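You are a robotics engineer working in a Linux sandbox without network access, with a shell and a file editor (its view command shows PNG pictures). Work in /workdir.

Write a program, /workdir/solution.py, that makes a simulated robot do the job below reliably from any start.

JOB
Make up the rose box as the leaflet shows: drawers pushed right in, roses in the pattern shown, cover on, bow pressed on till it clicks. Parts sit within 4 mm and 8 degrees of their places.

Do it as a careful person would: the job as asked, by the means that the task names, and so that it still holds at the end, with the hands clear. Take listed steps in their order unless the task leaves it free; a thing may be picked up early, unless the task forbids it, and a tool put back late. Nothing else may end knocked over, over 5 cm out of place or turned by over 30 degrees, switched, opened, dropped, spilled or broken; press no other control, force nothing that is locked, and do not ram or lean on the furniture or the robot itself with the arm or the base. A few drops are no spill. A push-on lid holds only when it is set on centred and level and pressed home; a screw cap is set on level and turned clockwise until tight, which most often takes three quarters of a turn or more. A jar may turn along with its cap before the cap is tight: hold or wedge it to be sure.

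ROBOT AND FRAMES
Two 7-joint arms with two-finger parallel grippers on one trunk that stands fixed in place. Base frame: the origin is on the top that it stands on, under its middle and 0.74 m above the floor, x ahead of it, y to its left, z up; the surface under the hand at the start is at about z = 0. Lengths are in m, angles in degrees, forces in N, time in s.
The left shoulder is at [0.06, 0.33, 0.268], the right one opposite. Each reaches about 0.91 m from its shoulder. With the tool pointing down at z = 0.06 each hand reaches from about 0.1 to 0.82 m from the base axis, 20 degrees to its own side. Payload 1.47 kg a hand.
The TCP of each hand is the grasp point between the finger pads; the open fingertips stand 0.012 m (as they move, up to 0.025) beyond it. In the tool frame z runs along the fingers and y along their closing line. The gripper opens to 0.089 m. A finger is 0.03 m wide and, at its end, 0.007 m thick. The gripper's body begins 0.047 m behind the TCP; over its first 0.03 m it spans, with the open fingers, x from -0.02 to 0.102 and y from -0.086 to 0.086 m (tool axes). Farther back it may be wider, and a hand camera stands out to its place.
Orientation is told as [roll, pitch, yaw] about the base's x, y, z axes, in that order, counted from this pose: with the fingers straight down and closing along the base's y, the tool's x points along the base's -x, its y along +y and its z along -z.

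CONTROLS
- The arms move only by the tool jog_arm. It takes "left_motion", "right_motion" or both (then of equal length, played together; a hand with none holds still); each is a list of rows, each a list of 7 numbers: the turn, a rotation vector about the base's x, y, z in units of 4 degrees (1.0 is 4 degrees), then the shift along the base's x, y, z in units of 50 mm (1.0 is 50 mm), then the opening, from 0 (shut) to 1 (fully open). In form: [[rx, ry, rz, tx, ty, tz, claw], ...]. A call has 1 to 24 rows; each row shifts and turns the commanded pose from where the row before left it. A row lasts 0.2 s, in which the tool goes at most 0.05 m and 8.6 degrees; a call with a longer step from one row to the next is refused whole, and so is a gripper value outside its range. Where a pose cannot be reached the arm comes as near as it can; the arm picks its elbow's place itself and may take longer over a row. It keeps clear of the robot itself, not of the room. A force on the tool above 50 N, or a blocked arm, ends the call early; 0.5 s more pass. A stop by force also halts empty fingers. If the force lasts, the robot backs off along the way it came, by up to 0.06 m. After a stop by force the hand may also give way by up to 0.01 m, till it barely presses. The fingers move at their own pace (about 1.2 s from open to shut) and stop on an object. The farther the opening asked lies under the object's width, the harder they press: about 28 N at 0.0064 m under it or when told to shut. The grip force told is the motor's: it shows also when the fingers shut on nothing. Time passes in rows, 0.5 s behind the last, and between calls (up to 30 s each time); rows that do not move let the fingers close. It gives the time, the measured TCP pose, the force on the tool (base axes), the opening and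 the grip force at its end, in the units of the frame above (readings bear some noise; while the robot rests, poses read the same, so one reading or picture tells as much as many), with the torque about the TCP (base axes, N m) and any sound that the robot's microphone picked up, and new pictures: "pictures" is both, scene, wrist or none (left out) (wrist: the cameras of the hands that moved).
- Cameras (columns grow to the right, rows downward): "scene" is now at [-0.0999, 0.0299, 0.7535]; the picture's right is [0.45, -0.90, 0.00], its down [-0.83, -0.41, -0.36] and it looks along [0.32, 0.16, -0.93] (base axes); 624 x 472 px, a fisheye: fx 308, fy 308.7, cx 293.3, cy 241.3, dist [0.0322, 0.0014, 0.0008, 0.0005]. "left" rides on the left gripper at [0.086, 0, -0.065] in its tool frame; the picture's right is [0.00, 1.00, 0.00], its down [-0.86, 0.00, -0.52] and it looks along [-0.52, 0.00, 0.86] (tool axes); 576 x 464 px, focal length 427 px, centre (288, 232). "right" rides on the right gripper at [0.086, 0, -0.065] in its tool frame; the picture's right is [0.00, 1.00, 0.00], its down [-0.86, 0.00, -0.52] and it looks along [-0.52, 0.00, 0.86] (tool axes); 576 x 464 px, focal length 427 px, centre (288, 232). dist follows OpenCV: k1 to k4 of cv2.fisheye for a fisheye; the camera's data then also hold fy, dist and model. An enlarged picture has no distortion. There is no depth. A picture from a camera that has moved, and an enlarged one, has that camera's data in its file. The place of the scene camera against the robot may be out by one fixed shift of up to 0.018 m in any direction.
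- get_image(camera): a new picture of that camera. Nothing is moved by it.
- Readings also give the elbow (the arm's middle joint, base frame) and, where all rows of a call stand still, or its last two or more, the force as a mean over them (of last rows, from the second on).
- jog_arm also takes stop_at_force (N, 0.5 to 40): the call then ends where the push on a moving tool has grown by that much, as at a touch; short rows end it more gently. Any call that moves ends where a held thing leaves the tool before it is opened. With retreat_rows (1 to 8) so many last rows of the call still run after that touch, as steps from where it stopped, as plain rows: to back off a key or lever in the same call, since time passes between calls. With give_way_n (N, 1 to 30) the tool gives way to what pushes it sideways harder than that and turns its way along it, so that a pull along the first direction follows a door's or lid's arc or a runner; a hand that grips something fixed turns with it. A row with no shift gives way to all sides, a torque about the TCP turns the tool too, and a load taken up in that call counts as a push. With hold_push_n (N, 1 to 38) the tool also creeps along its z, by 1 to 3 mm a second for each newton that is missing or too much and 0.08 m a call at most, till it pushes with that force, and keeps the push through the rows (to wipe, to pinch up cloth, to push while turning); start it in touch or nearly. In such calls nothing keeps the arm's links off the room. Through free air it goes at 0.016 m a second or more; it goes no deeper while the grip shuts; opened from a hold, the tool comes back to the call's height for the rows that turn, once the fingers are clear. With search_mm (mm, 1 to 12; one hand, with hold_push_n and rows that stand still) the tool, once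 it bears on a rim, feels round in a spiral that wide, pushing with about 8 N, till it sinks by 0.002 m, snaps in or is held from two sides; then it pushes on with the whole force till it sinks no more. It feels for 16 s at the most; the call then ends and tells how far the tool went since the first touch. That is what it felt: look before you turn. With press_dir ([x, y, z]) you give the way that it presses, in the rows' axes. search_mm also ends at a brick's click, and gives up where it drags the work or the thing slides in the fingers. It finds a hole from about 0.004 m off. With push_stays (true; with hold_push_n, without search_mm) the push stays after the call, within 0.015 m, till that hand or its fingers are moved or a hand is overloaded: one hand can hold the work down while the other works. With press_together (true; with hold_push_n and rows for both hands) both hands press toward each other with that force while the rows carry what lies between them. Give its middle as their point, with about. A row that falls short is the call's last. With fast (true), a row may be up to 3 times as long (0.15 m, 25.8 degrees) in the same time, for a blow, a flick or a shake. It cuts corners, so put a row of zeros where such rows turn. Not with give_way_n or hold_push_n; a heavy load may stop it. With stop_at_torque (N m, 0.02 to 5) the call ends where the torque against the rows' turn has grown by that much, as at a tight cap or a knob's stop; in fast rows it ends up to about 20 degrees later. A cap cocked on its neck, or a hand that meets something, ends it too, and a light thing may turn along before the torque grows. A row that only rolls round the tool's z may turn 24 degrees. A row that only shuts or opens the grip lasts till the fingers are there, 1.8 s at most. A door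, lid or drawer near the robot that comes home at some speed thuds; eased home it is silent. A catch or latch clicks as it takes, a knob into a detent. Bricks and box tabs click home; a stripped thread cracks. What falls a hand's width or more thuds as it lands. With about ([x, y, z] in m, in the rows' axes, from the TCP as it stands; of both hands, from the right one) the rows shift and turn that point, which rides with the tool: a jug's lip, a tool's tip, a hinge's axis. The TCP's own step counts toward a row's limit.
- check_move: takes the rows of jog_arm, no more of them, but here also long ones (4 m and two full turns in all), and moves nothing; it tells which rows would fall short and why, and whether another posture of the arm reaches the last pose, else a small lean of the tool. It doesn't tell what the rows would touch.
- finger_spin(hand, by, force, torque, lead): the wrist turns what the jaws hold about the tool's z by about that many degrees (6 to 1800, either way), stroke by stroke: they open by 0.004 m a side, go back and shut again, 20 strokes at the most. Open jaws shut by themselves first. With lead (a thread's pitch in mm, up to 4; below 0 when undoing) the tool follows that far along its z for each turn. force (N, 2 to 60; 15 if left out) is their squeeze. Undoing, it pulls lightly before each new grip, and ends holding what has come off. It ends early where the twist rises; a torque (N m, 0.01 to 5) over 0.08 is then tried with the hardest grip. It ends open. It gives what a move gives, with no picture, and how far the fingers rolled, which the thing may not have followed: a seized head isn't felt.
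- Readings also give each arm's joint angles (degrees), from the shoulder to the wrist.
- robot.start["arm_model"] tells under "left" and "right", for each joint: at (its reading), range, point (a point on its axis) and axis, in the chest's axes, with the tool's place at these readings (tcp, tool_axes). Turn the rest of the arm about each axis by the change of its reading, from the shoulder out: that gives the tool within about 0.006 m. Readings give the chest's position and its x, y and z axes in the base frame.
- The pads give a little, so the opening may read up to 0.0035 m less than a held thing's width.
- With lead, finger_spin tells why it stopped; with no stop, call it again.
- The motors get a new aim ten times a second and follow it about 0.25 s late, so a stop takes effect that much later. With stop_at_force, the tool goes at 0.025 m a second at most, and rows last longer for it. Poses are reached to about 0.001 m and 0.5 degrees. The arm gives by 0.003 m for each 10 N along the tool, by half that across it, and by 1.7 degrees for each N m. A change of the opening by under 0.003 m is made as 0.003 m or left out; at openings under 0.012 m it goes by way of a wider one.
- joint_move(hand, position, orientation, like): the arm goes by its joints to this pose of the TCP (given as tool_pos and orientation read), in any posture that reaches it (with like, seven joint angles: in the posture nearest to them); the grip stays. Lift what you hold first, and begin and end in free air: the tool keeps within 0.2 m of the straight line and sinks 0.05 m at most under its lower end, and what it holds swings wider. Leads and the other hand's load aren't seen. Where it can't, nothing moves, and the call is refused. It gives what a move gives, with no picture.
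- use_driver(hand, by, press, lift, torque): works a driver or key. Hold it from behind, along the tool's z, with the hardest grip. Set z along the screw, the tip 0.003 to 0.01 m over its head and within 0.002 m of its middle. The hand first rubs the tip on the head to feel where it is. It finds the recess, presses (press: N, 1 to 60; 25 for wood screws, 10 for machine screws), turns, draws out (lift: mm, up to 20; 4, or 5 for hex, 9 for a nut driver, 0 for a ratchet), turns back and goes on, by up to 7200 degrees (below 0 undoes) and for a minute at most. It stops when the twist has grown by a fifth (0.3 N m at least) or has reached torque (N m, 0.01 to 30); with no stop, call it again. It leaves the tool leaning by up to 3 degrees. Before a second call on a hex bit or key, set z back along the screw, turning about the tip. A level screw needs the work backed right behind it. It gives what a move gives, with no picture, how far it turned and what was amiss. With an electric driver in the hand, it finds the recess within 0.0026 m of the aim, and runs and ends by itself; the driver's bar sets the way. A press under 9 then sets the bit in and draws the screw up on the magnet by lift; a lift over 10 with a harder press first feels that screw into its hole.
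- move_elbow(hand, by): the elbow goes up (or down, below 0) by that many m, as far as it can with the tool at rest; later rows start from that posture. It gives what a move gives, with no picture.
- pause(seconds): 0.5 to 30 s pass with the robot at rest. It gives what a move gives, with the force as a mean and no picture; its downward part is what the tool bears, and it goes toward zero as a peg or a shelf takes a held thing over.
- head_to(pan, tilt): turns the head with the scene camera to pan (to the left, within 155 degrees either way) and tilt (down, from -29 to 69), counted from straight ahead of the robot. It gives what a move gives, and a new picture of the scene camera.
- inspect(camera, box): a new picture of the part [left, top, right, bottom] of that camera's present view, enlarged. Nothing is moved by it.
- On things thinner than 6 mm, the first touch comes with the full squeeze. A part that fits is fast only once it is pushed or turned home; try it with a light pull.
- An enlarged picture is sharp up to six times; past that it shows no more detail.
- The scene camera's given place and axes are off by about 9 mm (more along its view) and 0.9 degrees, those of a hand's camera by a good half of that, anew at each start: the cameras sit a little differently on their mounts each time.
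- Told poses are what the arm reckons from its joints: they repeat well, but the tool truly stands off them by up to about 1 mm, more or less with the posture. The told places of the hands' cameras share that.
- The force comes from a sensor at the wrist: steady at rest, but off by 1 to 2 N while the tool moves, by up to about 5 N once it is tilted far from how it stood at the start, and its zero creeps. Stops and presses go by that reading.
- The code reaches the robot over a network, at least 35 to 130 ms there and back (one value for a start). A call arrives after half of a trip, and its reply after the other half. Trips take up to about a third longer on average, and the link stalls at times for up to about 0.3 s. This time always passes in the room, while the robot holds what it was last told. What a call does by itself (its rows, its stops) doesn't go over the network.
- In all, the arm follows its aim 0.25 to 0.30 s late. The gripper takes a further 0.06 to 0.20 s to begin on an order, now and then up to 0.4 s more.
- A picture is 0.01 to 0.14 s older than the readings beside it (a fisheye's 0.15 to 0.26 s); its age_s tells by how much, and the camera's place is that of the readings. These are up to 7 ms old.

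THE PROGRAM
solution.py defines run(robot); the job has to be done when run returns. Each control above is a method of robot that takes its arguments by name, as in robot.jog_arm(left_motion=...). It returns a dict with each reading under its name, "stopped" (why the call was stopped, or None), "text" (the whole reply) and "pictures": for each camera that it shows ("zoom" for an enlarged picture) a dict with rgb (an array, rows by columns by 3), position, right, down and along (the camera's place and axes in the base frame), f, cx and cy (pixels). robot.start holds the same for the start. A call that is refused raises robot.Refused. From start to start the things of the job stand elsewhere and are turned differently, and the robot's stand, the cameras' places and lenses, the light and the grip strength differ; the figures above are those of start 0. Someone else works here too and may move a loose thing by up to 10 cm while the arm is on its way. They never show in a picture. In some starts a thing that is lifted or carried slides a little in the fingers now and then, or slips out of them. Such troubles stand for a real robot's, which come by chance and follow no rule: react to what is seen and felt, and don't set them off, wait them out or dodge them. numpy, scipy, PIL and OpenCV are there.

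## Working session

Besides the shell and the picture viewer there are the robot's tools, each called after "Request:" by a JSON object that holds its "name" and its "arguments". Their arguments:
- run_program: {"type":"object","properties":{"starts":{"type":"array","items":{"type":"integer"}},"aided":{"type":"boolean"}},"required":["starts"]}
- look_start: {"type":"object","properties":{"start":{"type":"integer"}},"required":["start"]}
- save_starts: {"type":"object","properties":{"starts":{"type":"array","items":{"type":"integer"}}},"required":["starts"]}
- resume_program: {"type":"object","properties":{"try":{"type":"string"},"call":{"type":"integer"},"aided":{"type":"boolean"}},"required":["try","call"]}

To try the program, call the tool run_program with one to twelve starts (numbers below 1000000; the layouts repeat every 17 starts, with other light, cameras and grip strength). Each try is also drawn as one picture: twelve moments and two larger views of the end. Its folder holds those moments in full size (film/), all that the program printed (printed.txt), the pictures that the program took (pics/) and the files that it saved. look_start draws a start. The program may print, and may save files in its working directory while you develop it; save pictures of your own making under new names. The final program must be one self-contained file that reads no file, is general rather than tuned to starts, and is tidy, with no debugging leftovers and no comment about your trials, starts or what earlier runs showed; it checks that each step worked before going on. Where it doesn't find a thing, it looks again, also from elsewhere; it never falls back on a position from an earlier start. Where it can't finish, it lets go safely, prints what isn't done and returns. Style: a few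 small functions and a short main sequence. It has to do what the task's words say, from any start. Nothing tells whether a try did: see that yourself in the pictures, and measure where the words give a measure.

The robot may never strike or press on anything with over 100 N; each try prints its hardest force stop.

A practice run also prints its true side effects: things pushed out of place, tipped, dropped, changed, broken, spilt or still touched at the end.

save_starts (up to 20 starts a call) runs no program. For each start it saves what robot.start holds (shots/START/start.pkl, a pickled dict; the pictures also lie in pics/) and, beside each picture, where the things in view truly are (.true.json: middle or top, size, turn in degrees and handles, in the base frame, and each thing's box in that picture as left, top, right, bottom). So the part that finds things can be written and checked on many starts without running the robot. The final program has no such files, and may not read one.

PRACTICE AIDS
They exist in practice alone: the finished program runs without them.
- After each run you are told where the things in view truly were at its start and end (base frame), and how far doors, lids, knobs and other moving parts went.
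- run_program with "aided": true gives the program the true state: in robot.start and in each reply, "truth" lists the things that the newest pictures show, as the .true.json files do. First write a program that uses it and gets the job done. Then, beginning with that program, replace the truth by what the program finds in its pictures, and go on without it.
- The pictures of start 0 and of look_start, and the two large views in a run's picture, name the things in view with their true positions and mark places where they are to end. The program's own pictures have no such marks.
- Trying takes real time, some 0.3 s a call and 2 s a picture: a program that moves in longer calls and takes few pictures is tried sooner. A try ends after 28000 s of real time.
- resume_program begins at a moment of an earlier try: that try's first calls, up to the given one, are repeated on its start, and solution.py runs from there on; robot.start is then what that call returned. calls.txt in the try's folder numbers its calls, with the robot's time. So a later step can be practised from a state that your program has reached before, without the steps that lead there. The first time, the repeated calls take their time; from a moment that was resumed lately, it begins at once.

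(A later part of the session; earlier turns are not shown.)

View /workdir/tmp/a.png

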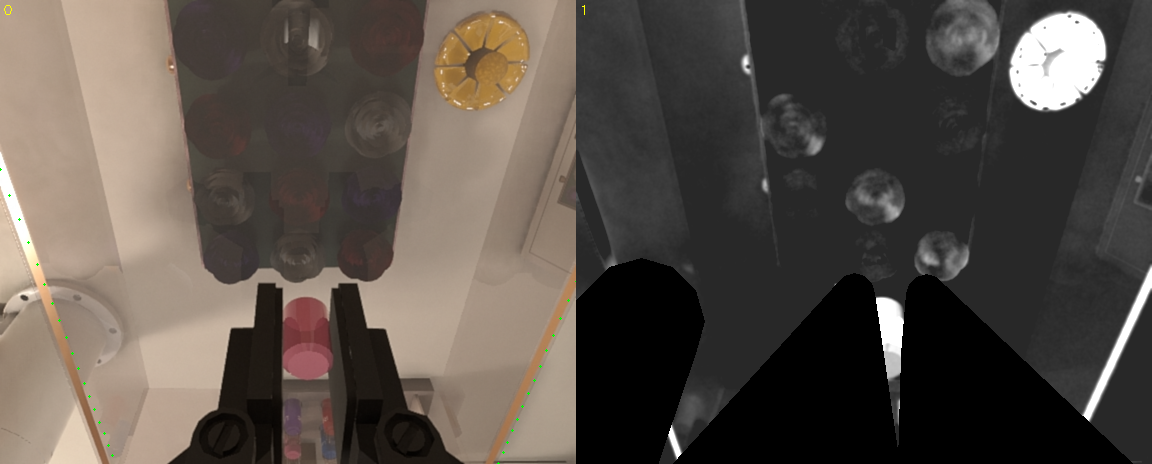

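```bash
cd /workdir && wc -l src/* dev/* && cat src/00_head.py src/10_geometry.py src/15_camera.py
```

```text
    52 src/00_head.py
   146 src/10_geometry.py
   140 src/15_camera.py
   295 src/16_things.py
    79 src/17_table.py
   275 src/20_arm.py
   215 src/30_survey.py
   198 src/40_handling.py
   179 src/50_fitting.py
   111 src/60_room.py
    80 src/90_main.py
    10 dev/build.py
    45 dev/cal0.py
    23 dev/col.py
    17 dev/data.py
    22 dev/e1.py
     9 dev/e2.py
    26 dev/e3.py
    31 dev/e4.py
    30 dev/e5.py
    42 dev/e6.py
    38 dev/e7.py
    29 dev/e8.py
    26 dev/e9.py
   114 dev/harness.py
    45 dev/k.py
    18 dev/kin0.py
    46 dev/kin1.py
    37 dev/lay.py
     6 dev/lm.py
    23 dev/meas0.py
    16 dev/mock.py
    13 dev/mont.py
    10 dev/mv.py
    24 dev/ortho.py
    28 dev/ov.py
    58 dev/s1.py
    20 dev/st.py
     9 dev/sub.py
     9 dev/t.py
    27 dev/v1.py
    35 dev/v2.py
     8 dev/v3.py
    23 dev/v4.py
    17 dev/v5.py
    16 dev/v6.py
    15 dev/v7.py
    22 dev/v8.py
    17 dev/v9.py
    10 dev/w1.py
    11 dev/w2.py
    19 dev/x1.py
    25 dev/x2.py
   102 dev/xlib.py
  2941 total
"""Make up the rose box: drawers in, roses in the leaflet's pattern, cover on, bow clicked on.

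Lengths are in metres and angles in degrees. A thing's yaw turns its own axes about the base's z;
the box has its long side along its own x and its drawer slots toward its own -y.
"""
from collections import Counter
from copy import copy
from dataclasses import dataclass, field, replace
from functools import lru_cache
from itertools import islice, product

import cv2
import numpy as np
from scipy import ndimage, optimize
from scipy.spatial.transform import Rotation

# The leaflet's pattern from above, back row first, with the drawers toward the viewer.
PATTERN = [["red", "white", "purple", "red"],
           ["white", "purple", "red", "white"],
           ["purple", "red", "white", "purple"]]

# The parts.
BOX_HALF, FOAM_HALF, RIM_Z, FOAM_Z = np.array([0.106, 0.081]), np.array([0.102, 0.077]), 0.066, 0.074
HOLES = np.array([[x, y, FOAM_Z] for y in (0.05, 0, -0.05) for x in (-0.075, -0.025, 0.025, 0.075)])
SLOTS_X = (-0.05, 0.05)
DRAWER_HALF, DRAWER_Z, KNOB = np.array([0.028, 0.05]), 0.029, 0.013
HEAD_RADIUS, HEAD_TO_TOP, HEAD_TO_TIP = 0.02, 0.0165, 0.046
COVER_Z, PEG_Z, BOW_RADIUS, BOW_Z = 0.0535, 0.074, 0.036, 0.03
RACK_HALF, RACK_Z, STEM = np.array([0.08, 0.109]), 0.034, 0.027

# The sixteen seats in the box: what goes there, and where in the box's axes. The roses' are numbered as the holes.
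SEATS = [(colour, hole + [0, 0, HEAD_TO_TIP - STEM]) for colour, hole in zip(sum(PATTERN, []), HOLES)]
SEATS += [("drawer", (x, DRAWER_HALF[1] - BOX_HALF[1], 0.003)) for x in SLOTS_X]
SEATS += [("cover", (0, 0, RIM_Z)), ("bow", (0, 0, RIM_Z + COVER_Z))]
STAGES = {"drawers": (12, 13), "back row": range(4), "middle row": range(4, 8), "front row": range(8, 12),
          "cover": (14,), "bow": (15,)}

# The robot.
SHOULDER = {"left": np.array([0.06, 0.33, 0.268]), "right": np.array([0.06, -0.33, 0.268])}
JOINT_SIGN = {"left": np.array([-1, 1, -1, 1, -1, 1, -1]), "right": np.ones(7)}
JOINT_RANGE = np.array([[-160, -110, -110, 3, -160, -88, -170], [160, 112, 110, 177, 160, 170, 170]])
UPPER_ARM, FOREARM = np.array([0.0525, 0, 0.293]), np.array([-0.0775, 0, 0.3425])
WRIST = np.array([-0.076, 0, 0.2468])
CAMERA_PLACE, CAMERA_TILT = np.array([0.086, 0, -0.065]), 31.0
FULL_GAP = 0.0888
WORST_COST = 12.0  # moves that cost more are not made
UP = np.array([0, 0, 1.0])
MIDDLE = np.array([0.33, 0.18, 0])  # of the part of the table that is searched


class Trouble(Exception):
    """A step did not work out."""


# ---------------------------------------------------------------- geometry

def norm(v):
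    return np.linalg.norm(v, axis=-1)


def unit(v):
    return v / np.maximum(norm(v), 1e-12)[..., None]


def wrap(angle, period=360):
    return (angle + period / 2) % period - period / 2


def heading(v):
    return np.degrees(np.arctan2(v[1], v[0]))


def at_height(point, z):
    return np.array([point[0], point[1], z])


def turn(axes, *angles):
    """Rotation matrices from Euler angles, each a number or an array."""
    angles = np.stack(np.broadcast_arrays(*angles), -1)
    matrices = Rotation.from_euler(axes, angles.reshape(-1, len(axes)), degrees=True).as_matrix()
    return matrices.reshape(angles.shape[:-1] + (3, 3))


def tool_axes(yaw, lean=0.0):
    """Fingers down, camera opposite to yaw; a positive lean moves the hand's body toward yaw."""
    return turn("ZY", yaw, lean) @ np.diag([-1.0, 1, -1])


def lattice(half, step):
    """Points that fill a rectangle round the origin, its edges included."""
    xs, ys = (np.linspace(-h, h, int(np.ceil(2 * h / step)) + 1) for h in half)
    return np.array([[x, y, 0] for x in xs for y in ys])


def forward(side, joints):
    """Elbow, wrist, TCP and tool axes for rows of joint angles."""
    q = np.atleast_2d(joints) * JOINT_SIGN[side]
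    upper = turn("ZYZ", *q[:, :3].T)
    fore = upper @ turn("Y", q[:, 3])
    last = fore @ turn("ZY", *q[:, 4:6].T)
    elbow = SHOULDER[side] + upper @ UPPER_ARM
    wrist = elbow + fore @ FOREARM
    return elbow, wrist, wrist + last @ WRIST, last @ turn("Z", q[:, 6] + 180)


def inverse(side, pos, axes):
    """Rows of joint angles that reach a pose: closed form, for each of many angles of the last joint."""
    roll = np.repeat(np.arange(-170, 171, 2.0), 2)
    last = axes @ turn("Z", 180 - roll)
    span = pos - last @ WRIST - SHOULDER[side]
    bend = (norm(span) ** 2 - norm(UPPER_ARM) ** 2 - norm(FOREARM) ** 2) / (2 * norm(UPPER_ARM) * norm(FOREARM))
    elbow = np.degrees(np.arccos(bend.clip(-1, 1)) + np.arctan2(*UPPER_ARM[::2]) - np.arctan2(*FOREARM[::2]))
    slant = np.degrees(np.arctan2(*(UPPER_ARM + turn("Y", elbow) @ FOREARM).T[::2]))
    along, hinge = unit(span), last[:, :, 1]
    share = (along * hinge).sum(1)
    across = hinge - share[:, None] * along
    cos = -share / np.tan(np.radians(elbow - slant)) / np.maximum(norm(across), 1e-9)
    sin = np.resize([1, -1], len(roll)) * np.sqrt((1 - cos ** 2).clip(0))
    inward = unit(cos[:, None] * unit(across) + sin[:, None] * np.cross(along, unit(across)))
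    upper = np.stack([inward, np.cross(along, inward), along], -1) @ turn("Y", -slant)
    rest = (upper @ turn("Y", elbow)).transpose(0, 2, 1) @ last
    q = np.degrees([np.arctan2(upper[:, 1, 2], upper[:, 0, 2]), np.arccos(upper[:, 2, 2].clip(-1, 1)),
                    np.arctan2(upper[:, 2, 1], -upper[:, 2, 0]), np.radians(elbow),
                    np.arctan2(-rest[:, 0, 1], rest[:, 1, 1]), np.arctan2(-rest[:, 2, 0], rest[:, 2, 2]),
                    np.radians(roll)]).T[(abs(bend) < 1) & (abs(cos) < 1)]
    q = wrap(np.r_[q, q * [1, -1, 1, 1, 1, 1, 1] + [180, 0, 180, 0, 0, 0, 0]] * JOINT_SIGN[side])
    return q[((q > JOINT_RANGE[0]) & (q < JOINT_RANGE[1])).all(1)]


def finger_reach(gap):
    """How far the fingertips stand beyond the TCP."""
    return np.sqrt(0.055 ** 2 - (gap / 2 - 0.009) ** 2) - 0.03


@lru_cache
def hand_balls(gap):
    """The hand as balls (x, y, z, radius) in its tool axes."""
    tip = finger_reach(gap)
    balls = [(0, 0, -0.068, 0.021), (-0.038, 0, -0.1, 0.024), (0.06, 0, -0.11, 0.012),
             (0, 0, -0.175, 0.044), (0, 0, -0.25, 0.055)]
    for s in (-1, 1):
        balls += [(x, s * (gap / 2 + 0.003), tip - 0.003, 0.003) for x in (-0.012, 0, 0.012)]
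        balls += [(x, s * (gap / 2 + 0.006), tip - 0.022, 0.006) for x in (-0.009, 0.009)]
        balls += [(0, s * (gap / 2 + 0.012), tip - 0.048, 0.015), (0, s * (gap / 2 + 0.03), -0.055, 0.017),
                  (0, s * 0.03, -0.068, 0.021), (0, s * 0.018, -0.115, 0.038), (0.092, s * 0.008, -0.085, 0.02)]
    return np.array(balls)


def placed(balls, pos, axes):
    """Balls given in tool axes, in the base frame (for one pose or for rows of poses)."""
    centres = np.expand_dims(pos, -2) + balls[:, :3] @ np.swapaxes(axes, -1, -2)
    return np.concatenate([centres, np.broadcast_to(balls[:, 3:], centres.shape[:-1] + (1,))], -1)


def arm_balls(side, joints):
    """Upper arm (first three), forearm and wrist as balls, for rows of joint angles."""
    elbow, wrist = forward(side, joints)[:2]
    shoulder = np.broadcast_to(SHOULDER[side], elbow.shape)
    chain = [(shoulder, 0.075), ((shoulder + elbow) / 2, 0.07), (elbow, 0.085),
             (0.65 * elbow + 0.35 * wrist, 0.06), (0.3 * elbow + 0.7 * wrist, 0.055), (wrist, 0.07)]
    return np.stack([np.c_[centre, np.full(len(elbow), radius)] for centre, radius in chain], 1)


def ball_gaps(a, b):
    """Least distance between two sets of balls (the leading axes broadcast)."""
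    a, b = a[..., :, None, :], b[..., None, :, :]
    return (norm(a[..., :3] - b[..., :3]) - a[..., 3] - b[..., 3]).min((-1, -2))


@dataclass(eq=False)
class Block:
    """A solid: a cuboid with half sizes, grown by a radius."""
    centre: np.ndarray
    half: tuple
    axes: np.ndarray = field(default_factory=lambda: np.eye(3))
    radius: float = 0.0

    def distance(self, points):
        out = abs((points - self.centre) @ self.axes) - self.half
        return norm(out.clip(0)) + out.max(-1).clip(None, 0) - self.radius

    def corners(self):
        """Balls whose hull is the solid's part above the table."""
        points = self.centre + np.array(list(product((-1, 1), repeat=3))) * self.half @ self.axes.T
        return np.c_[points[:, :2], points[:, 2].clip(0), np.full(8, self.radius)]


def clearance(balls, solids):
    """Distance of each ball to the nearest of the solids."""
    gaps = [solid.distance(balls[..., :3]) for solid in solids]
    return np.min(gaps + [np.ones(balls.shape[:-1])], axis=0) - balls[..., 3]


STAND = [Block(np.array([0, 0, 0.4]), (0.015, 0.015, 0.4), radius=0.015),
         Block(np.array([0, 0, 0]), (0, 0, 0), radius=0.058),
         Block(np.array([0.035, 0, 0.07]), (0.05, 0.03, 0.03))]
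STAND += [Block(at_height(shoulder, z), (0, 0, z), radius=radius)
          for shoulder in SHOULDER.values() for z, radius in ((0, 0.068), (0.13, 0.056))]


# ---------------------------------------------------------------- pictures

def ramp(value, none, full):
    return ((value - none) / (full - none)).clip(0, 1)


def texture(light):
    """How much fine detail there is round each pixel."""
    level = np.log(light + 0.04)
    detail = cv2.GaussianBlur(abs(level - cv2.GaussianBlur(level, (0, 0), 2)), (0, 0), 1.5)
    return cv2.erode(cv2.dilate(detail, np.ones((3, 3))), np.ones((9, 9)))


# How much a pixel looks like something, from its log red/green (a), log blue/green (b) and lightness.
CHANNELS = {
    "light": lambda a, b, light: light,
    "red": lambda a, b, light: ramp(a - abs(b), 0.35, 0.6),
    "purple": lambda a, b, light: ramp(b, 0.2, 0.4) * ramp(a, 0, 0.1) * ramp(light, 0.6, 0.45),
    "white": lambda a, b, light: (ramp(np.hypot(a, 0.7 * b), 0.26, 0.17) * ramp(light, 0.85, 0.6)
                                  * ramp(light, 0.05, 0.09) * ramp(texture(light), 0.006, 0.014)),
    "green": lambda a, b, light: ramp(-a - b, 0.45, 0.65) * ramp(-a, 0.1, 0.2),
    "foam": lambda a, b, light: ramp(-a - 0.5 * b, 0.05, 0.17) * ramp(light, 0.8, 0.6),
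    "yellow": lambda a, b, light: ramp(-b, 0.5, 0.75) * ramp(a, -0.1, 0),
    "pink": lambda a, b, light: ramp(a, 0.12, 0.22) * ramp(b, 0, 0.08) * ramp(a - b, 0, 0.08) * ramp(light, 0.2, 0.3),
    "lilac": lambda a, b, light: ramp(b - a, 0, 0.08) * ramp(b, 0.1, 0.2) * ramp(light, 0.2, 0.3) * ramp(a, 0, 0.05),
    "peg": lambda a, b, light: ramp(abs(a - 0.44), 0.2, 0.1) * ramp(abs(b - 0.15), 0.15, 0.08) * ramp(light, 0.3, 0.4),
    "copper": lambda a, b, light: ramp(a - b, 0, 0.4),
    "brown": lambda a, b, light: ramp(a - b, 0.3, 0.45) * ramp(-b, 0.12, 0.22),
    "wall": lambda a, b, light: ramp(a - b, 0.1, 0.22),
    "cream": lambda a, b, light: ramp(light, 0.35, 0.8),
    "dim": lambda a, b, light: ramp(light, 0.72, 0.45),
    "ink": lambda a, b, light: ramp(light, 0.8, 0.55),
    "other": lambda a, b, light: np.maximum(ramp(texture(light), 0.01, 0.03), ramp(light, 0.45, 0.35)),
}


def square(middle, count, step):
    """A level grid of points round the middle: rows go along x, columns along y."""
    offsets = np.arange(-count, count + 1) * step
    return middle + np.stack(np.broadcast_arrays(offsets[:, None], offsets[None], 0.0), -1)


class Camera:
    """A camera with what has been learnt of it: how it sits on its mount, and its colour cast."""

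    def __init__(self):
        self.mount = np.zeros(7)  # turn (radians) and shift in its own axes, share of focal length
        self.casts = []

    def white(self, rgb):
        """The table's colour in a picture: the bright part of it, with the cast of the first pictures."""
        pixels = rgb[::6, ::6].reshape(-1, 3)
        low, high = np.percentile(pixels[:, 1], [72, 94])
        bright = np.median(pixels[(pixels[:, 1] >= low) & (pixels[:, 1] <= high)], axis=0)
        self.casts.append(bright)
        usual = np.median(self.casts[:9], axis=0)
        return usual * max(bright[1] / usual[1], 0.85)


class View:
    """A picture, and the way between its pixels and the base frame."""

    def __init__(self, camera, picture):
        self.camera, self.picture = camera, picture
        rgb = cv2.GaussianBlur(np.asarray(picture["rgb"], np.float32), (0, 0), 0.8)
        rgb /= camera.white(rgb)
        red, green, blue = np.log(rgb + 0.04).transpose(2, 0, 1)
        self.colour = red - green, blue - green, rgb.mean(2)
        self.channels = {"seen": (np.asarray(picture["rgb"]).max(2) > 0).astype(np.float32)}
        self.channels["seen"] = cv2.morphologyEx(self.channels["seen"], cv2.MORPH_CLOSE, np.ones((9, 9)))
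        self.centre = np.array([picture["cx"], picture["cy"]])
        self.told_axes = np.array([picture["right"], picture["down"], picture["along"]], float).T

    eye = property(lambda self: self.picture["position"] + self.told_axes @ self.camera.mount[3:6])
    axes = property(lambda self: self.told_axes @ Rotation.from_rotvec(self.camera.mount[:3]).as_matrix())
    focal = property(lambda self: self.picture["f"] * (1 + self.camera.mount[6]))

    def pixels(self, points):
        local = (points - self.eye) @ self.axes
        return self.centre + self.focal * local[..., :2] / local[..., 2:].clip(1e-3)

    def rays(self, pixels):
        flat = (np.asarray(pixels, float) - self.centre) / self.focal
        return unit(np.concatenate([flat, np.ones_like(flat[..., :1])], -1) @ self.axes.T)

    def onto(self, points, z):
        """Where the points appear on a level plane."""
        return self.eye + (points - self.eye) * (z - self.eye[2]) / (points - self.eye)[..., 2:]

    def channel(self, name):
        if name not in self.channels:
            self.channels[name] = CHANNELS[name](*self.colour).astype(np.float32)
        return self.channels[name]

    def sample(self, name, points):
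        """A channel's values at a grid of points."""
        border = cv2.BORDER_CONSTANT if name == "seen" else cv2.BORDER_REPLICATE
        where = self.pixels(points).clip(-9, 9999).astype(np.float32)
        return cv2.remap(self.channel(name), where, None, cv2.INTER_LINEAR, borderMode=border)

    def outline(self, points):
        return cv2.convexHull(self.pixels(points).clip(-9999, 9999).astype(np.int32))

    def shows(self, point, radius):
        """Whether the picture holds all of a level disc."""
        return self.sample("seen", square(point, 4, radius / 4)).mean() > 0.9

    def hide(self, balls):
        """Marks what lies behind the hull of some balls as not seen."""
        balls = balls[(balls[:, :3] - self.eye) @ self.axes[:, 2] > balls[:, 3]]
        if len(balls):
            rim = turn("Z", np.arange(0, 360, 30))[:, :, 0] @ self.axes.T
            points = balls[:, None, :3] + (1.15 * balls[:, None, 3:] + 0.002) * rim
            cv2.fillConvexPoly(self.channels["seen"], self.outline(points.reshape(-1, 3)), 0)

    def without(self, things, margin):
        """The same view with some things marked as not seen."""
        view = copy(self)
        view.channels = {**self.channels, "seen": self.channels["seen"].copy()}
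        for thing in things:
            view.hide(np.concatenate([solid.corners() for solid in thing.solids()]) + [0, 0, 0, margin])
        return view


def flatten(pictures, step=0.0015):
    """Joins pictures that were taken from one place into one that looks straight down on the table."""
    grid = square(np.array([0.38, 0.22, 0]), int(0.82 / step), step)
    grid = grid[abs(grid[:, 0, 0] - 0.4) < 0.47]
    rgb, nearest = np.zeros(grid.shape, np.uint8), np.ones(grid.shape[:2])
    for picture in pictures:
        view = View(Camera(), picture)
        pixels = view.pixels(grid).astype(np.float32)
        off = abs(2 * pixels / picture["rgb"].shape[1::-1] - 1).max(-1) + 0.01
        rgb[off < nearest] = cv2.remap(picture["rgb"], pixels, None, cv2.INTER_LINEAR)[off < nearest]
        nearest = np.minimum(nearest, off)
    row, column = (view.eye - grid[0, 0])[:2] / step
    return dict(rgb=rgb, position=view.eye, right=(0, 1, 0), down=(1, 0, 0), along=(0, 0, -1),
                f=view.eye[2] / step, cx=column, cy=row)
```

```bash
cd /workdir && cat src/16_things.py
```

```text
# ---------------------------------------------------------------- things

def disc(x, y, *rings):
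    """Points on level circles, each given as (radius, z)."""
    circle = turn("Z", np.arange(0, 360, 15))[:, :, 0]
    return np.concatenate([radius * circle + [x, y, z] for radius, z in rings])


def slab(x, y, half, *heights):
    return np.array([[x + sx * half[0], y + sy * half[1], z] for sx in (-1, 1) for sy in (-1, 1) for z in heights])


def frame(channel, half, width, z):
    """The four sides of a level rim."""
    return [(channel, slab(*s * way * (half - width), np.where(way, width, half), z)) for way in np.eye(2) for s in (-1, 1)]


def rose_shape(colour):
    return [("green", disc(0, 0, (0.002, -HEAD_TO_TIP), (0.0033, -0.044), (0.0033, -0.019))),
            ("green", disc(0, 0, (0.005, -0.02), (0.012, -0.016), (0.0152, -0.011))),
            (colour, disc(0, 0, (0.0155, -0.011), (0.0198, -0.001), (0.0195, 0.008), (0.012, HEAD_TO_TOP)))]


COLOURS = ("red", "white", "purple")
NAMES = {"drawer": "drawer", "cover": "cover", "bow": "bow", **{colour: colour + " rose" for colour in COLOURS}}
SHEET = turn("Y", 30.5) @ np.array([[0, 0, 1], [0, 1, 0], [1, 0, 0]])  # from (up the leaflet, to its left, 0)

# What each kind looks like: convex parts in its own axes, each with the channel that shows it.
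SHAPES = {
    "box": [("foam", slab(0, 0, FOAM_HALF, RIM_Z, FOAM_Z))],
    "veiled box": [("dim", np.r_[slab(0, 0, FOAM_HALF, FOAM_Z), slab(0, 0, (0.09, 0.065), 0.1)])],
    "drawer": [("pink", disc(0, -0.0222, (0.018, 0.025))), ("lilac", disc(0, 0.0222, (0.018, 0.025))),
               *frame("cream", DRAWER_HALF, 0.0012, DRAWER_Z)],
    "cover": frame("copper", BOX_HALF - 0.0011, 0.0016, COVER_Z),
    "peg": [("peg", disc(0, 0, (0.0062, PEG_Z - 0.003), (0.0062, PEG_Z - 0.001)))],
    "bow": [("yellow", disc(0, 0, (BOW_RADIUS, 0.001), (BOW_RADIUS - 0.002, 0.01)))],
    "rack": [("brown", slab(0, 0, RACK_HALF, 0, RACK_Z))],
    "leaflet": [("ink", part @ SHEET.T) for part in (
        slab(0.0425, -0.101, (0.0315, 0.041), 0), disc(0.048, 0.098, (0.036, 0)), disc(0.126, 0.147, (0.03, 0)),
        disc(0.125, 0.048, (0.028, 0)), slab(0.116, -0.052, (0.026, 0.049), 0))],
    **{colour: rose_shape(colour) for colour in COLOURS},
}

# What room each kind takes: blocks in its own axes, each as (middle, half sizes, radius).
BODIES = {
    "box": [((0, 0, 0), (*BOX_HALF, FOAM_Z), 0)],
    "drawer": [((0, 0, 0), (*DRAWER_HALF, DRAWER_Z), 0), ((0, -0.056, 0.015), (0, 0, 0), 0.007)],
    "cover": [((0, 0, 0), (*BOX_HALF, COVER_Z), 0), ((0, 0, 0.06), (0, 0, 0.007), 0.007)],
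    "bow": [((0, 0, 0), (0.022, 0.022, 0), 0.013), ((0, 0, 0), (0, 0, 0.018), 0.012)],
    "rack": [((0, 0, 0), (*RACK_HALF, RACK_Z), 0)],
    "lane": [((0, 0, 0), (0.04, 0.064, DRAWER_Z), 0)],
    **dict.fromkeys(COLOURS, [((0, 0, 0), (0, 0, 0), HEAD_RADIUS), ((0, 0, -0.03), (0, 0, 0.012), 0.0035)]),
}

# How well a match must score in a close picture to count as the thing.
LEAST_SCORE = {"rack": 0.25, "cover": 0.2, "drawer": 0.32, "bow": 0.35, "red": 0.5, "purple": 0.5, "white": 0.42}


@dataclass(eq=False)
class Thing:
    """Something on the table. Its place is the middle of its foot, or of its head for a rose."""
    kind: str
    pos: np.ndarray
    axes: np.ndarray = field(default_factory=lambda: np.eye(3))
    score: float = 0.0
    filled: set = field(default_factory=set)  # of the box: the seats whose parts are in place

    yaw = property(lambda self: heading(self.axes[:, 0]))
    tilt = property(lambda self: np.degrees(np.arccos(self.axes[2, 2].clip(-1, 1))))
    is_rose = property(lambda self: self.kind in COLOURS)

    def place(self, points):
        return self.pos + np.asarray(points) @ self.axes.T

    def local(self, points):
        return (points - self.pos) @ self.axes

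    def turned(self, angle):
        return replace(self, axes=turn("Z", angle) @ self.axes)

    def moved(self, shift):
        return replace(self, pos=self.pos + shift)

    def carried(self, pos, axes):
        """The thing, given in the axes of a pose, in the base frame."""
        return replace(self, pos=pos + axes @ self.pos, axes=axes @ self.axes)

    def seen_from(self, pos, axes):
        """The thing in the axes of a pose."""
        return self.carried(-pos @ axes, axes.T)

    def seat(self, number):
        """The part that belongs in one of the box's seats, as it sits there."""
        return Thing(SEATS[number][0], self.place(SEATS[number][1]), self.axes)

    def contents(self):
        return [self.seat(number) for number in self.filled]

    def open_seats(self, seats):
        return [number for number in seats if number not in self.filled]

    def parts(self):
        heads = [(None, part.parts()[-1][1]) for part in self.contents() if part.is_rose]
        return [(channel, self.place(points)) for channel, points in SHAPES[self.kind]] + heads

    def solids(self):
        if self.kind == "leaflet":
            return [Block(self.place(SHEET @ [0.148, 0, 0]), (0.15, 0.207, 0.002), self.axes @ SHEET)]
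        own = [Block(self.place(middle), half, self.axes, radius) for middle, half, radius in BODIES[self.kind]]
        return own + [solid for part in self.contents() for solid in part.solids()[:1 if part.is_rose else 2]]

    def balls(self):
        """The thing itself as balls, kept off the level it stands on."""
        if self.is_rose:
            return placed(np.array([[0, 0, 0, HEAD_RADIUS - 0.003], [0, 0, -0.035, 0.003]]), self.pos, self.axes)
        (_, half, radius), *others = BODIES[self.kind]
        plan = lattice(np.add(half[:2], radius) - 0.008, 0.025)
        levels = [np.c_[plan + z * UP, np.full(len(plan), 0.008)] for z in np.arange(0.016, max(half[2], 0.02), 0.027)]
        return placed(np.vstack(levels + [[*middle, radius] for middle, _, radius in others if middle[2]]),
                      self.pos, self.axes)


# ---------------------------------------------------------------- finding things in pictures

def edges(image):
    """Positive just inside the bright parts of an image, negative just outside."""
    return -cv2.Laplacian(cv2.GaussianBlur(image, (0, 0), 1.5), cv2.CV_32F)


def draw(view, thing, z, count, step):
    """How a thing would look on a level grid round it, for each of its channels."""
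    images = {channel: np.zeros((2 * (2 * count + 1),) * 2, np.uint8) for channel, _ in SHAPES[thing.kind]}
    toward = view.eye - thing.pos
    for channel, points in sorted(thing.parts(), key=lambda part: (part[0] is None, part[1].mean(0) @ toward)):
        cells = 2 * ((view.onto(points, z) - thing.pos)[:, 1::-1] / step + count) + 0.5
        hull = cv2.convexHull(np.round(16 * cells).astype(np.int32))
        for name, image in images.items():
            cv2.fillConvexPoly(image, hull, 255 * (name == channel), cv2.LINE_8, 4)
    return {name: cv2.resize(image / np.float32(255), None, fx=0.5, fy=0.5, interpolation=cv2.INTER_AREA)
            for name, image in images.items()}


def search(views, guesses, reach, step, count=1):
    """Slides the guesses for a thing over the views by up to reach, and gives the best matches.

    The guesses share their x and y. A match scores 1 if all its outline is there.
    """
    first = guesses[0]
    points = np.concatenate([points for guess in guesses for _, points in guess.parts()])
    z, span = points[:, 2].mean(), int(reach / step) + 1
    size = int(max(abs(view.onto(points, z) - first.pos)[:, :2].max() for view in views) / step) + 6
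    grid = square(at_height(first.pos, z), span + size, step)
    seen = [cv2.erode(view.sample("seen", grid), np.ones((5, 5))) for view in views]
    maps = [{name: edges(view.sample(name, grid)) * mask for name, _ in SHAPES[first.kind]}
            for view, mask in zip(views, seen)]
    scores, weights = np.zeros((len(guesses), 2 * span + 1, 2 * span + 1), np.float32), np.zeros(len(guesses))
    for (i, guess), (view, shown) in product(enumerate(guesses), zip(views, maps)):
        for name, image in draw(view, guess, z, size, step).items():
            scores[i] += cv2.matchTemplate(shown[name], image, cv2.TM_CCORR)
            weights[i] += (edges(image) * image).sum()
    shifts = square(np.zeros(3), span, step)
    scores /= np.sqrt(weights * weights.mean())[:, None, None].astype(np.float32)
    best, matches = scores.max(0), []
    for _ in range(count):
        row, column = np.array(np.unravel_index(best[1:-1, 1:-1].argmax(), (2 * span - 1,) * 2)) + 1
        i = scores[:, row, column].argmax()
        between = [np.clip((high - low) / max(2 * (2 * middle - low - high), 1e-6), -0.5, 0.5) for low, middle, high in
                   (scores[i, row - 1:row + 2, column], scores[i, row, column - 1:column + 2])]
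        matches.append(replace(guesses[i].moved(shifts[row, column] + step * np.r_[between, 0]),
                               score=float(scores[i, row, column] * np.sqrt(weights.mean() / weights[i]))))
        best[norm(shifts - shifts[row, column]) < 0.03] = -1
    return matches


def find(view, thing, reach, yaws, count=1):
    """The best matches for a thing, at any of the yaws and anywhere within reach."""
    return search([view], [thing.turned(yaw) for yaw in yaws], reach, 0.003, count)


def refine(views, thing, reach=0.025):
    """A thing's place and yaw, from a guess that is within a few degrees."""
    spread = np.arange(-6, 7) * {"bow": 0, "peg": 0, "drawer": 3}.get(thing.kind, 1)
    rough = search(views, [thing.turned(angle) for angle in np.unique(spread)], reach, 0.002)[0]
    fine = search(views, [rough.turned(angle) for angle in np.unique(spread / 5)], 0.004, 0.0008)[0]
    return replace(fine, score=rough.score)


def rose_poses(colour, place, floor, step=20):
    """A rose that stands at a place, with its stem in the floor if that is raised, and tipped ones."""
    tipped = [(tilt, way) for tilt in (80, 135) for way in range(0, 360, step)] + [(180, 0)]
    return [Thing(colour, at_height(place, max(floor - STEM, 0) + HEAD_TO_TIP))] + [
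        Thing(colour, at_height(place, floor + 0.019), turn("ZY", way, tilt)) for tilt, way in tipped]


def refine_rose(views, rose, floor):
    """A rose's colour, place and tilt, from a guess at its place; floor(place) is the height under it."""
    rose = search(views, rose_poses(rose.kind, rose.pos, floor(rose.pos)), 0.028, 0.002)[0]
    shares = {colour: np.mean([view.sample(colour, square(rose.pos, 4, 0.004)) for view in views])
              for colour in ("red", "purple")}
    colour = max(shares, key=shares.get) if max(shares.values()) > 0.15 else "white"
    rough = search(views, rose_poses(colour, rose.pos, floor(rose.pos)), 0.015, 0.002)[0]
    nods = [0] if rough.tilt < 1 else np.arange(-2, 3) * (12 if rough.tilt > 100 else 0)
    turns = [0] if rough.tilt < 1 else np.arange(-3, 4) * (4 if rough.tilt < 170 else 26)
    guesses = [replace(rough, axes=turn("Z", angle) @ rough.axes @ turn("Y", nod))
               for angle, nod in product(turns, np.unique(nods))]
    return replace(search(views, guesses, 0.005, 0.0013)[0], score=rough.score)


def find_holes(view, box):
    """The holes of the foam that show empty, as {number: place}."""
    found = {}
    for number, hole in enumerate(box.place(HOLES)):
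        grid = square(hole - 0.0015 * UP, 44, 0.0005)
        light = view.sample("light", grid)
        foam = view.sample("foam", grid) * view.sample("seen", grid) > 0.5
        if foam.mean() < 0.25 or number in box.filled:
            continue
        labels, count = ndimage.label(light < 0.55 * np.median(light[foam]))
        for blob in (labels == label for label in range(1, count + 1)):
            if not 130 < blob.sum() < 480:
                continue
            middle = grid[blob].mean(0)
            away = norm(grid - middle)
            ring = (away > 0.0065) & (away < 0.008)
            if norm(middle - hole) < 0.014 and away[blob].max() < 0.0068 and foam[ring].mean() > 0.7:
                found[number] = middle
    return found


def fit_to_holes(box, holes):
    """The box moved onto its holes as found; they set its yaw too where they lie far enough apart."""
    model, found = box.place(HOLES[list(holes)]), np.array(list(holes.values()))
    a, b = (points[:, 0] - points[:, 0].mean() + 1j * (points[:, 1] - points[:, 1].mean()) for points in (model, found))
    box = box.turned(np.angle((b * a.conj()).sum(), deg=True) if abs(a).max() > 0.04 else 0)
    return box.moved(at_height((found - box.place(HOLES[list(holes)])).mean(0), 0))


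def fit_mount(camera, misses, extras=0):
    """Sets a camera's mount, and gives some extra unknowns, so that misses(extras) in pixels are least."""
    def errors(x):
        camera.mount = x[:7]
        return np.r_[np.ravel(misses(x[7:])), 0.4 * x[:7] / np.repeat([0.01, 0.005, 0.006], [3, 3, 1])]

    x = optimize.least_squares(errors, np.r_[camera.mount, np.zeros(extras)], loss="soft_l1", x_scale=0.01).x
    camera.mount = x[:7]
    return x[7:]


def calibrate(camera, sightings, box):
    """Makes a hand camera's sightings (view, hole numbers, pixels) of the box agree; gives the box."""
    def posed(x):
        return box.moved(at_height(x, 0)).turned(np.degrees(x[2]))

    return posed(fit_mount(camera, lambda x: np.concatenate(
        [view.pixels(posed(x).place(HOLES[numbers] - 0.0015 * UP)) - pixels for view, numbers, pixels in sightings]), 3))


def align(view, things):
    """Makes the scene camera show things at the places where the hands' cameras have found them."""
    pairs = [(thing, search([view], [thing], 0.035, 0.002)[0]) for thing in things]
    pairs = [(thing.pos, view.pixels(match.pos)) for thing, match in pairs if match.score > 0.3]
    fit_mount(view.camera, lambda _: [view.pixels(place) - pixel for place, pixel in pairs])


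def slot_evidence(view, box):
    """Above 0 if the box's front shows dark slots, below 0 if it shows a plain wall, else 0."""
    def light(x, half):
        patch = box.place([[[x + u, -BOX_HALF[1], z] for u in np.linspace(-half, half, 9)] for z in (0.026, 0.03, 0.033)])
        return np.median(view.sample("light", patch)) if view.sample("seen", patch).mean() > 0.7 else np.nan

    if unit(view.eye - box.place([0, -BOX_HALF[1], 0.03])) @ -box.axes[:, 1] < 0.24:
        return 0.0
    return float(np.nan_to_num(0.82 - np.mean([light(x, 0.022) for x in SLOTS_X]) / light(0, 0.014)).clip(-0.3, 0.3))


def find_stem_tip(view, rose):
    """The end of a held rose's stem, taken to lie a stem's length from the head; None if it doesn't show."""
    ahead = rose.place([0, 0, -0.034])
    ray = unit(ahead - view.eye)
    along = unit(np.cross(np.cross(ray, -rose.axes[:, 2]), ray))
    cells = square(np.zeros(3), 70, 0.0004)
    grid = ahead + cells[..., :1] * along + cells[..., 1:2] * np.cross(ray, along)
    green = cv2.morphologyEx(np.uint8(view.sample("green", grid) > 0.4), cv2.MORPH_OPEN, np.ones((4, 4)))
    labels, count = ndimage.label(green)
    sizes = np.bincount(labels[:, 45:96].ravel(), minlength=count + 1)[1:]
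    if not count or sizes.max() < 60:
        return None
    stem = grid[labels == sizes.argmax() + 1]
    lengths = stem @ along
    ray = unit(stem[lengths > lengths.max() - 0.003].mean(0) - view.eye)
    near = (rose.pos - view.eye) @ ray
    square_miss = norm(rose.pos - view.eye) ** 2 - near ** 2
    return view.eye + ray * (near + np.sqrt(max((HEAD_TO_TIP - 0.001) ** 2 - square_miss, 0)))
```

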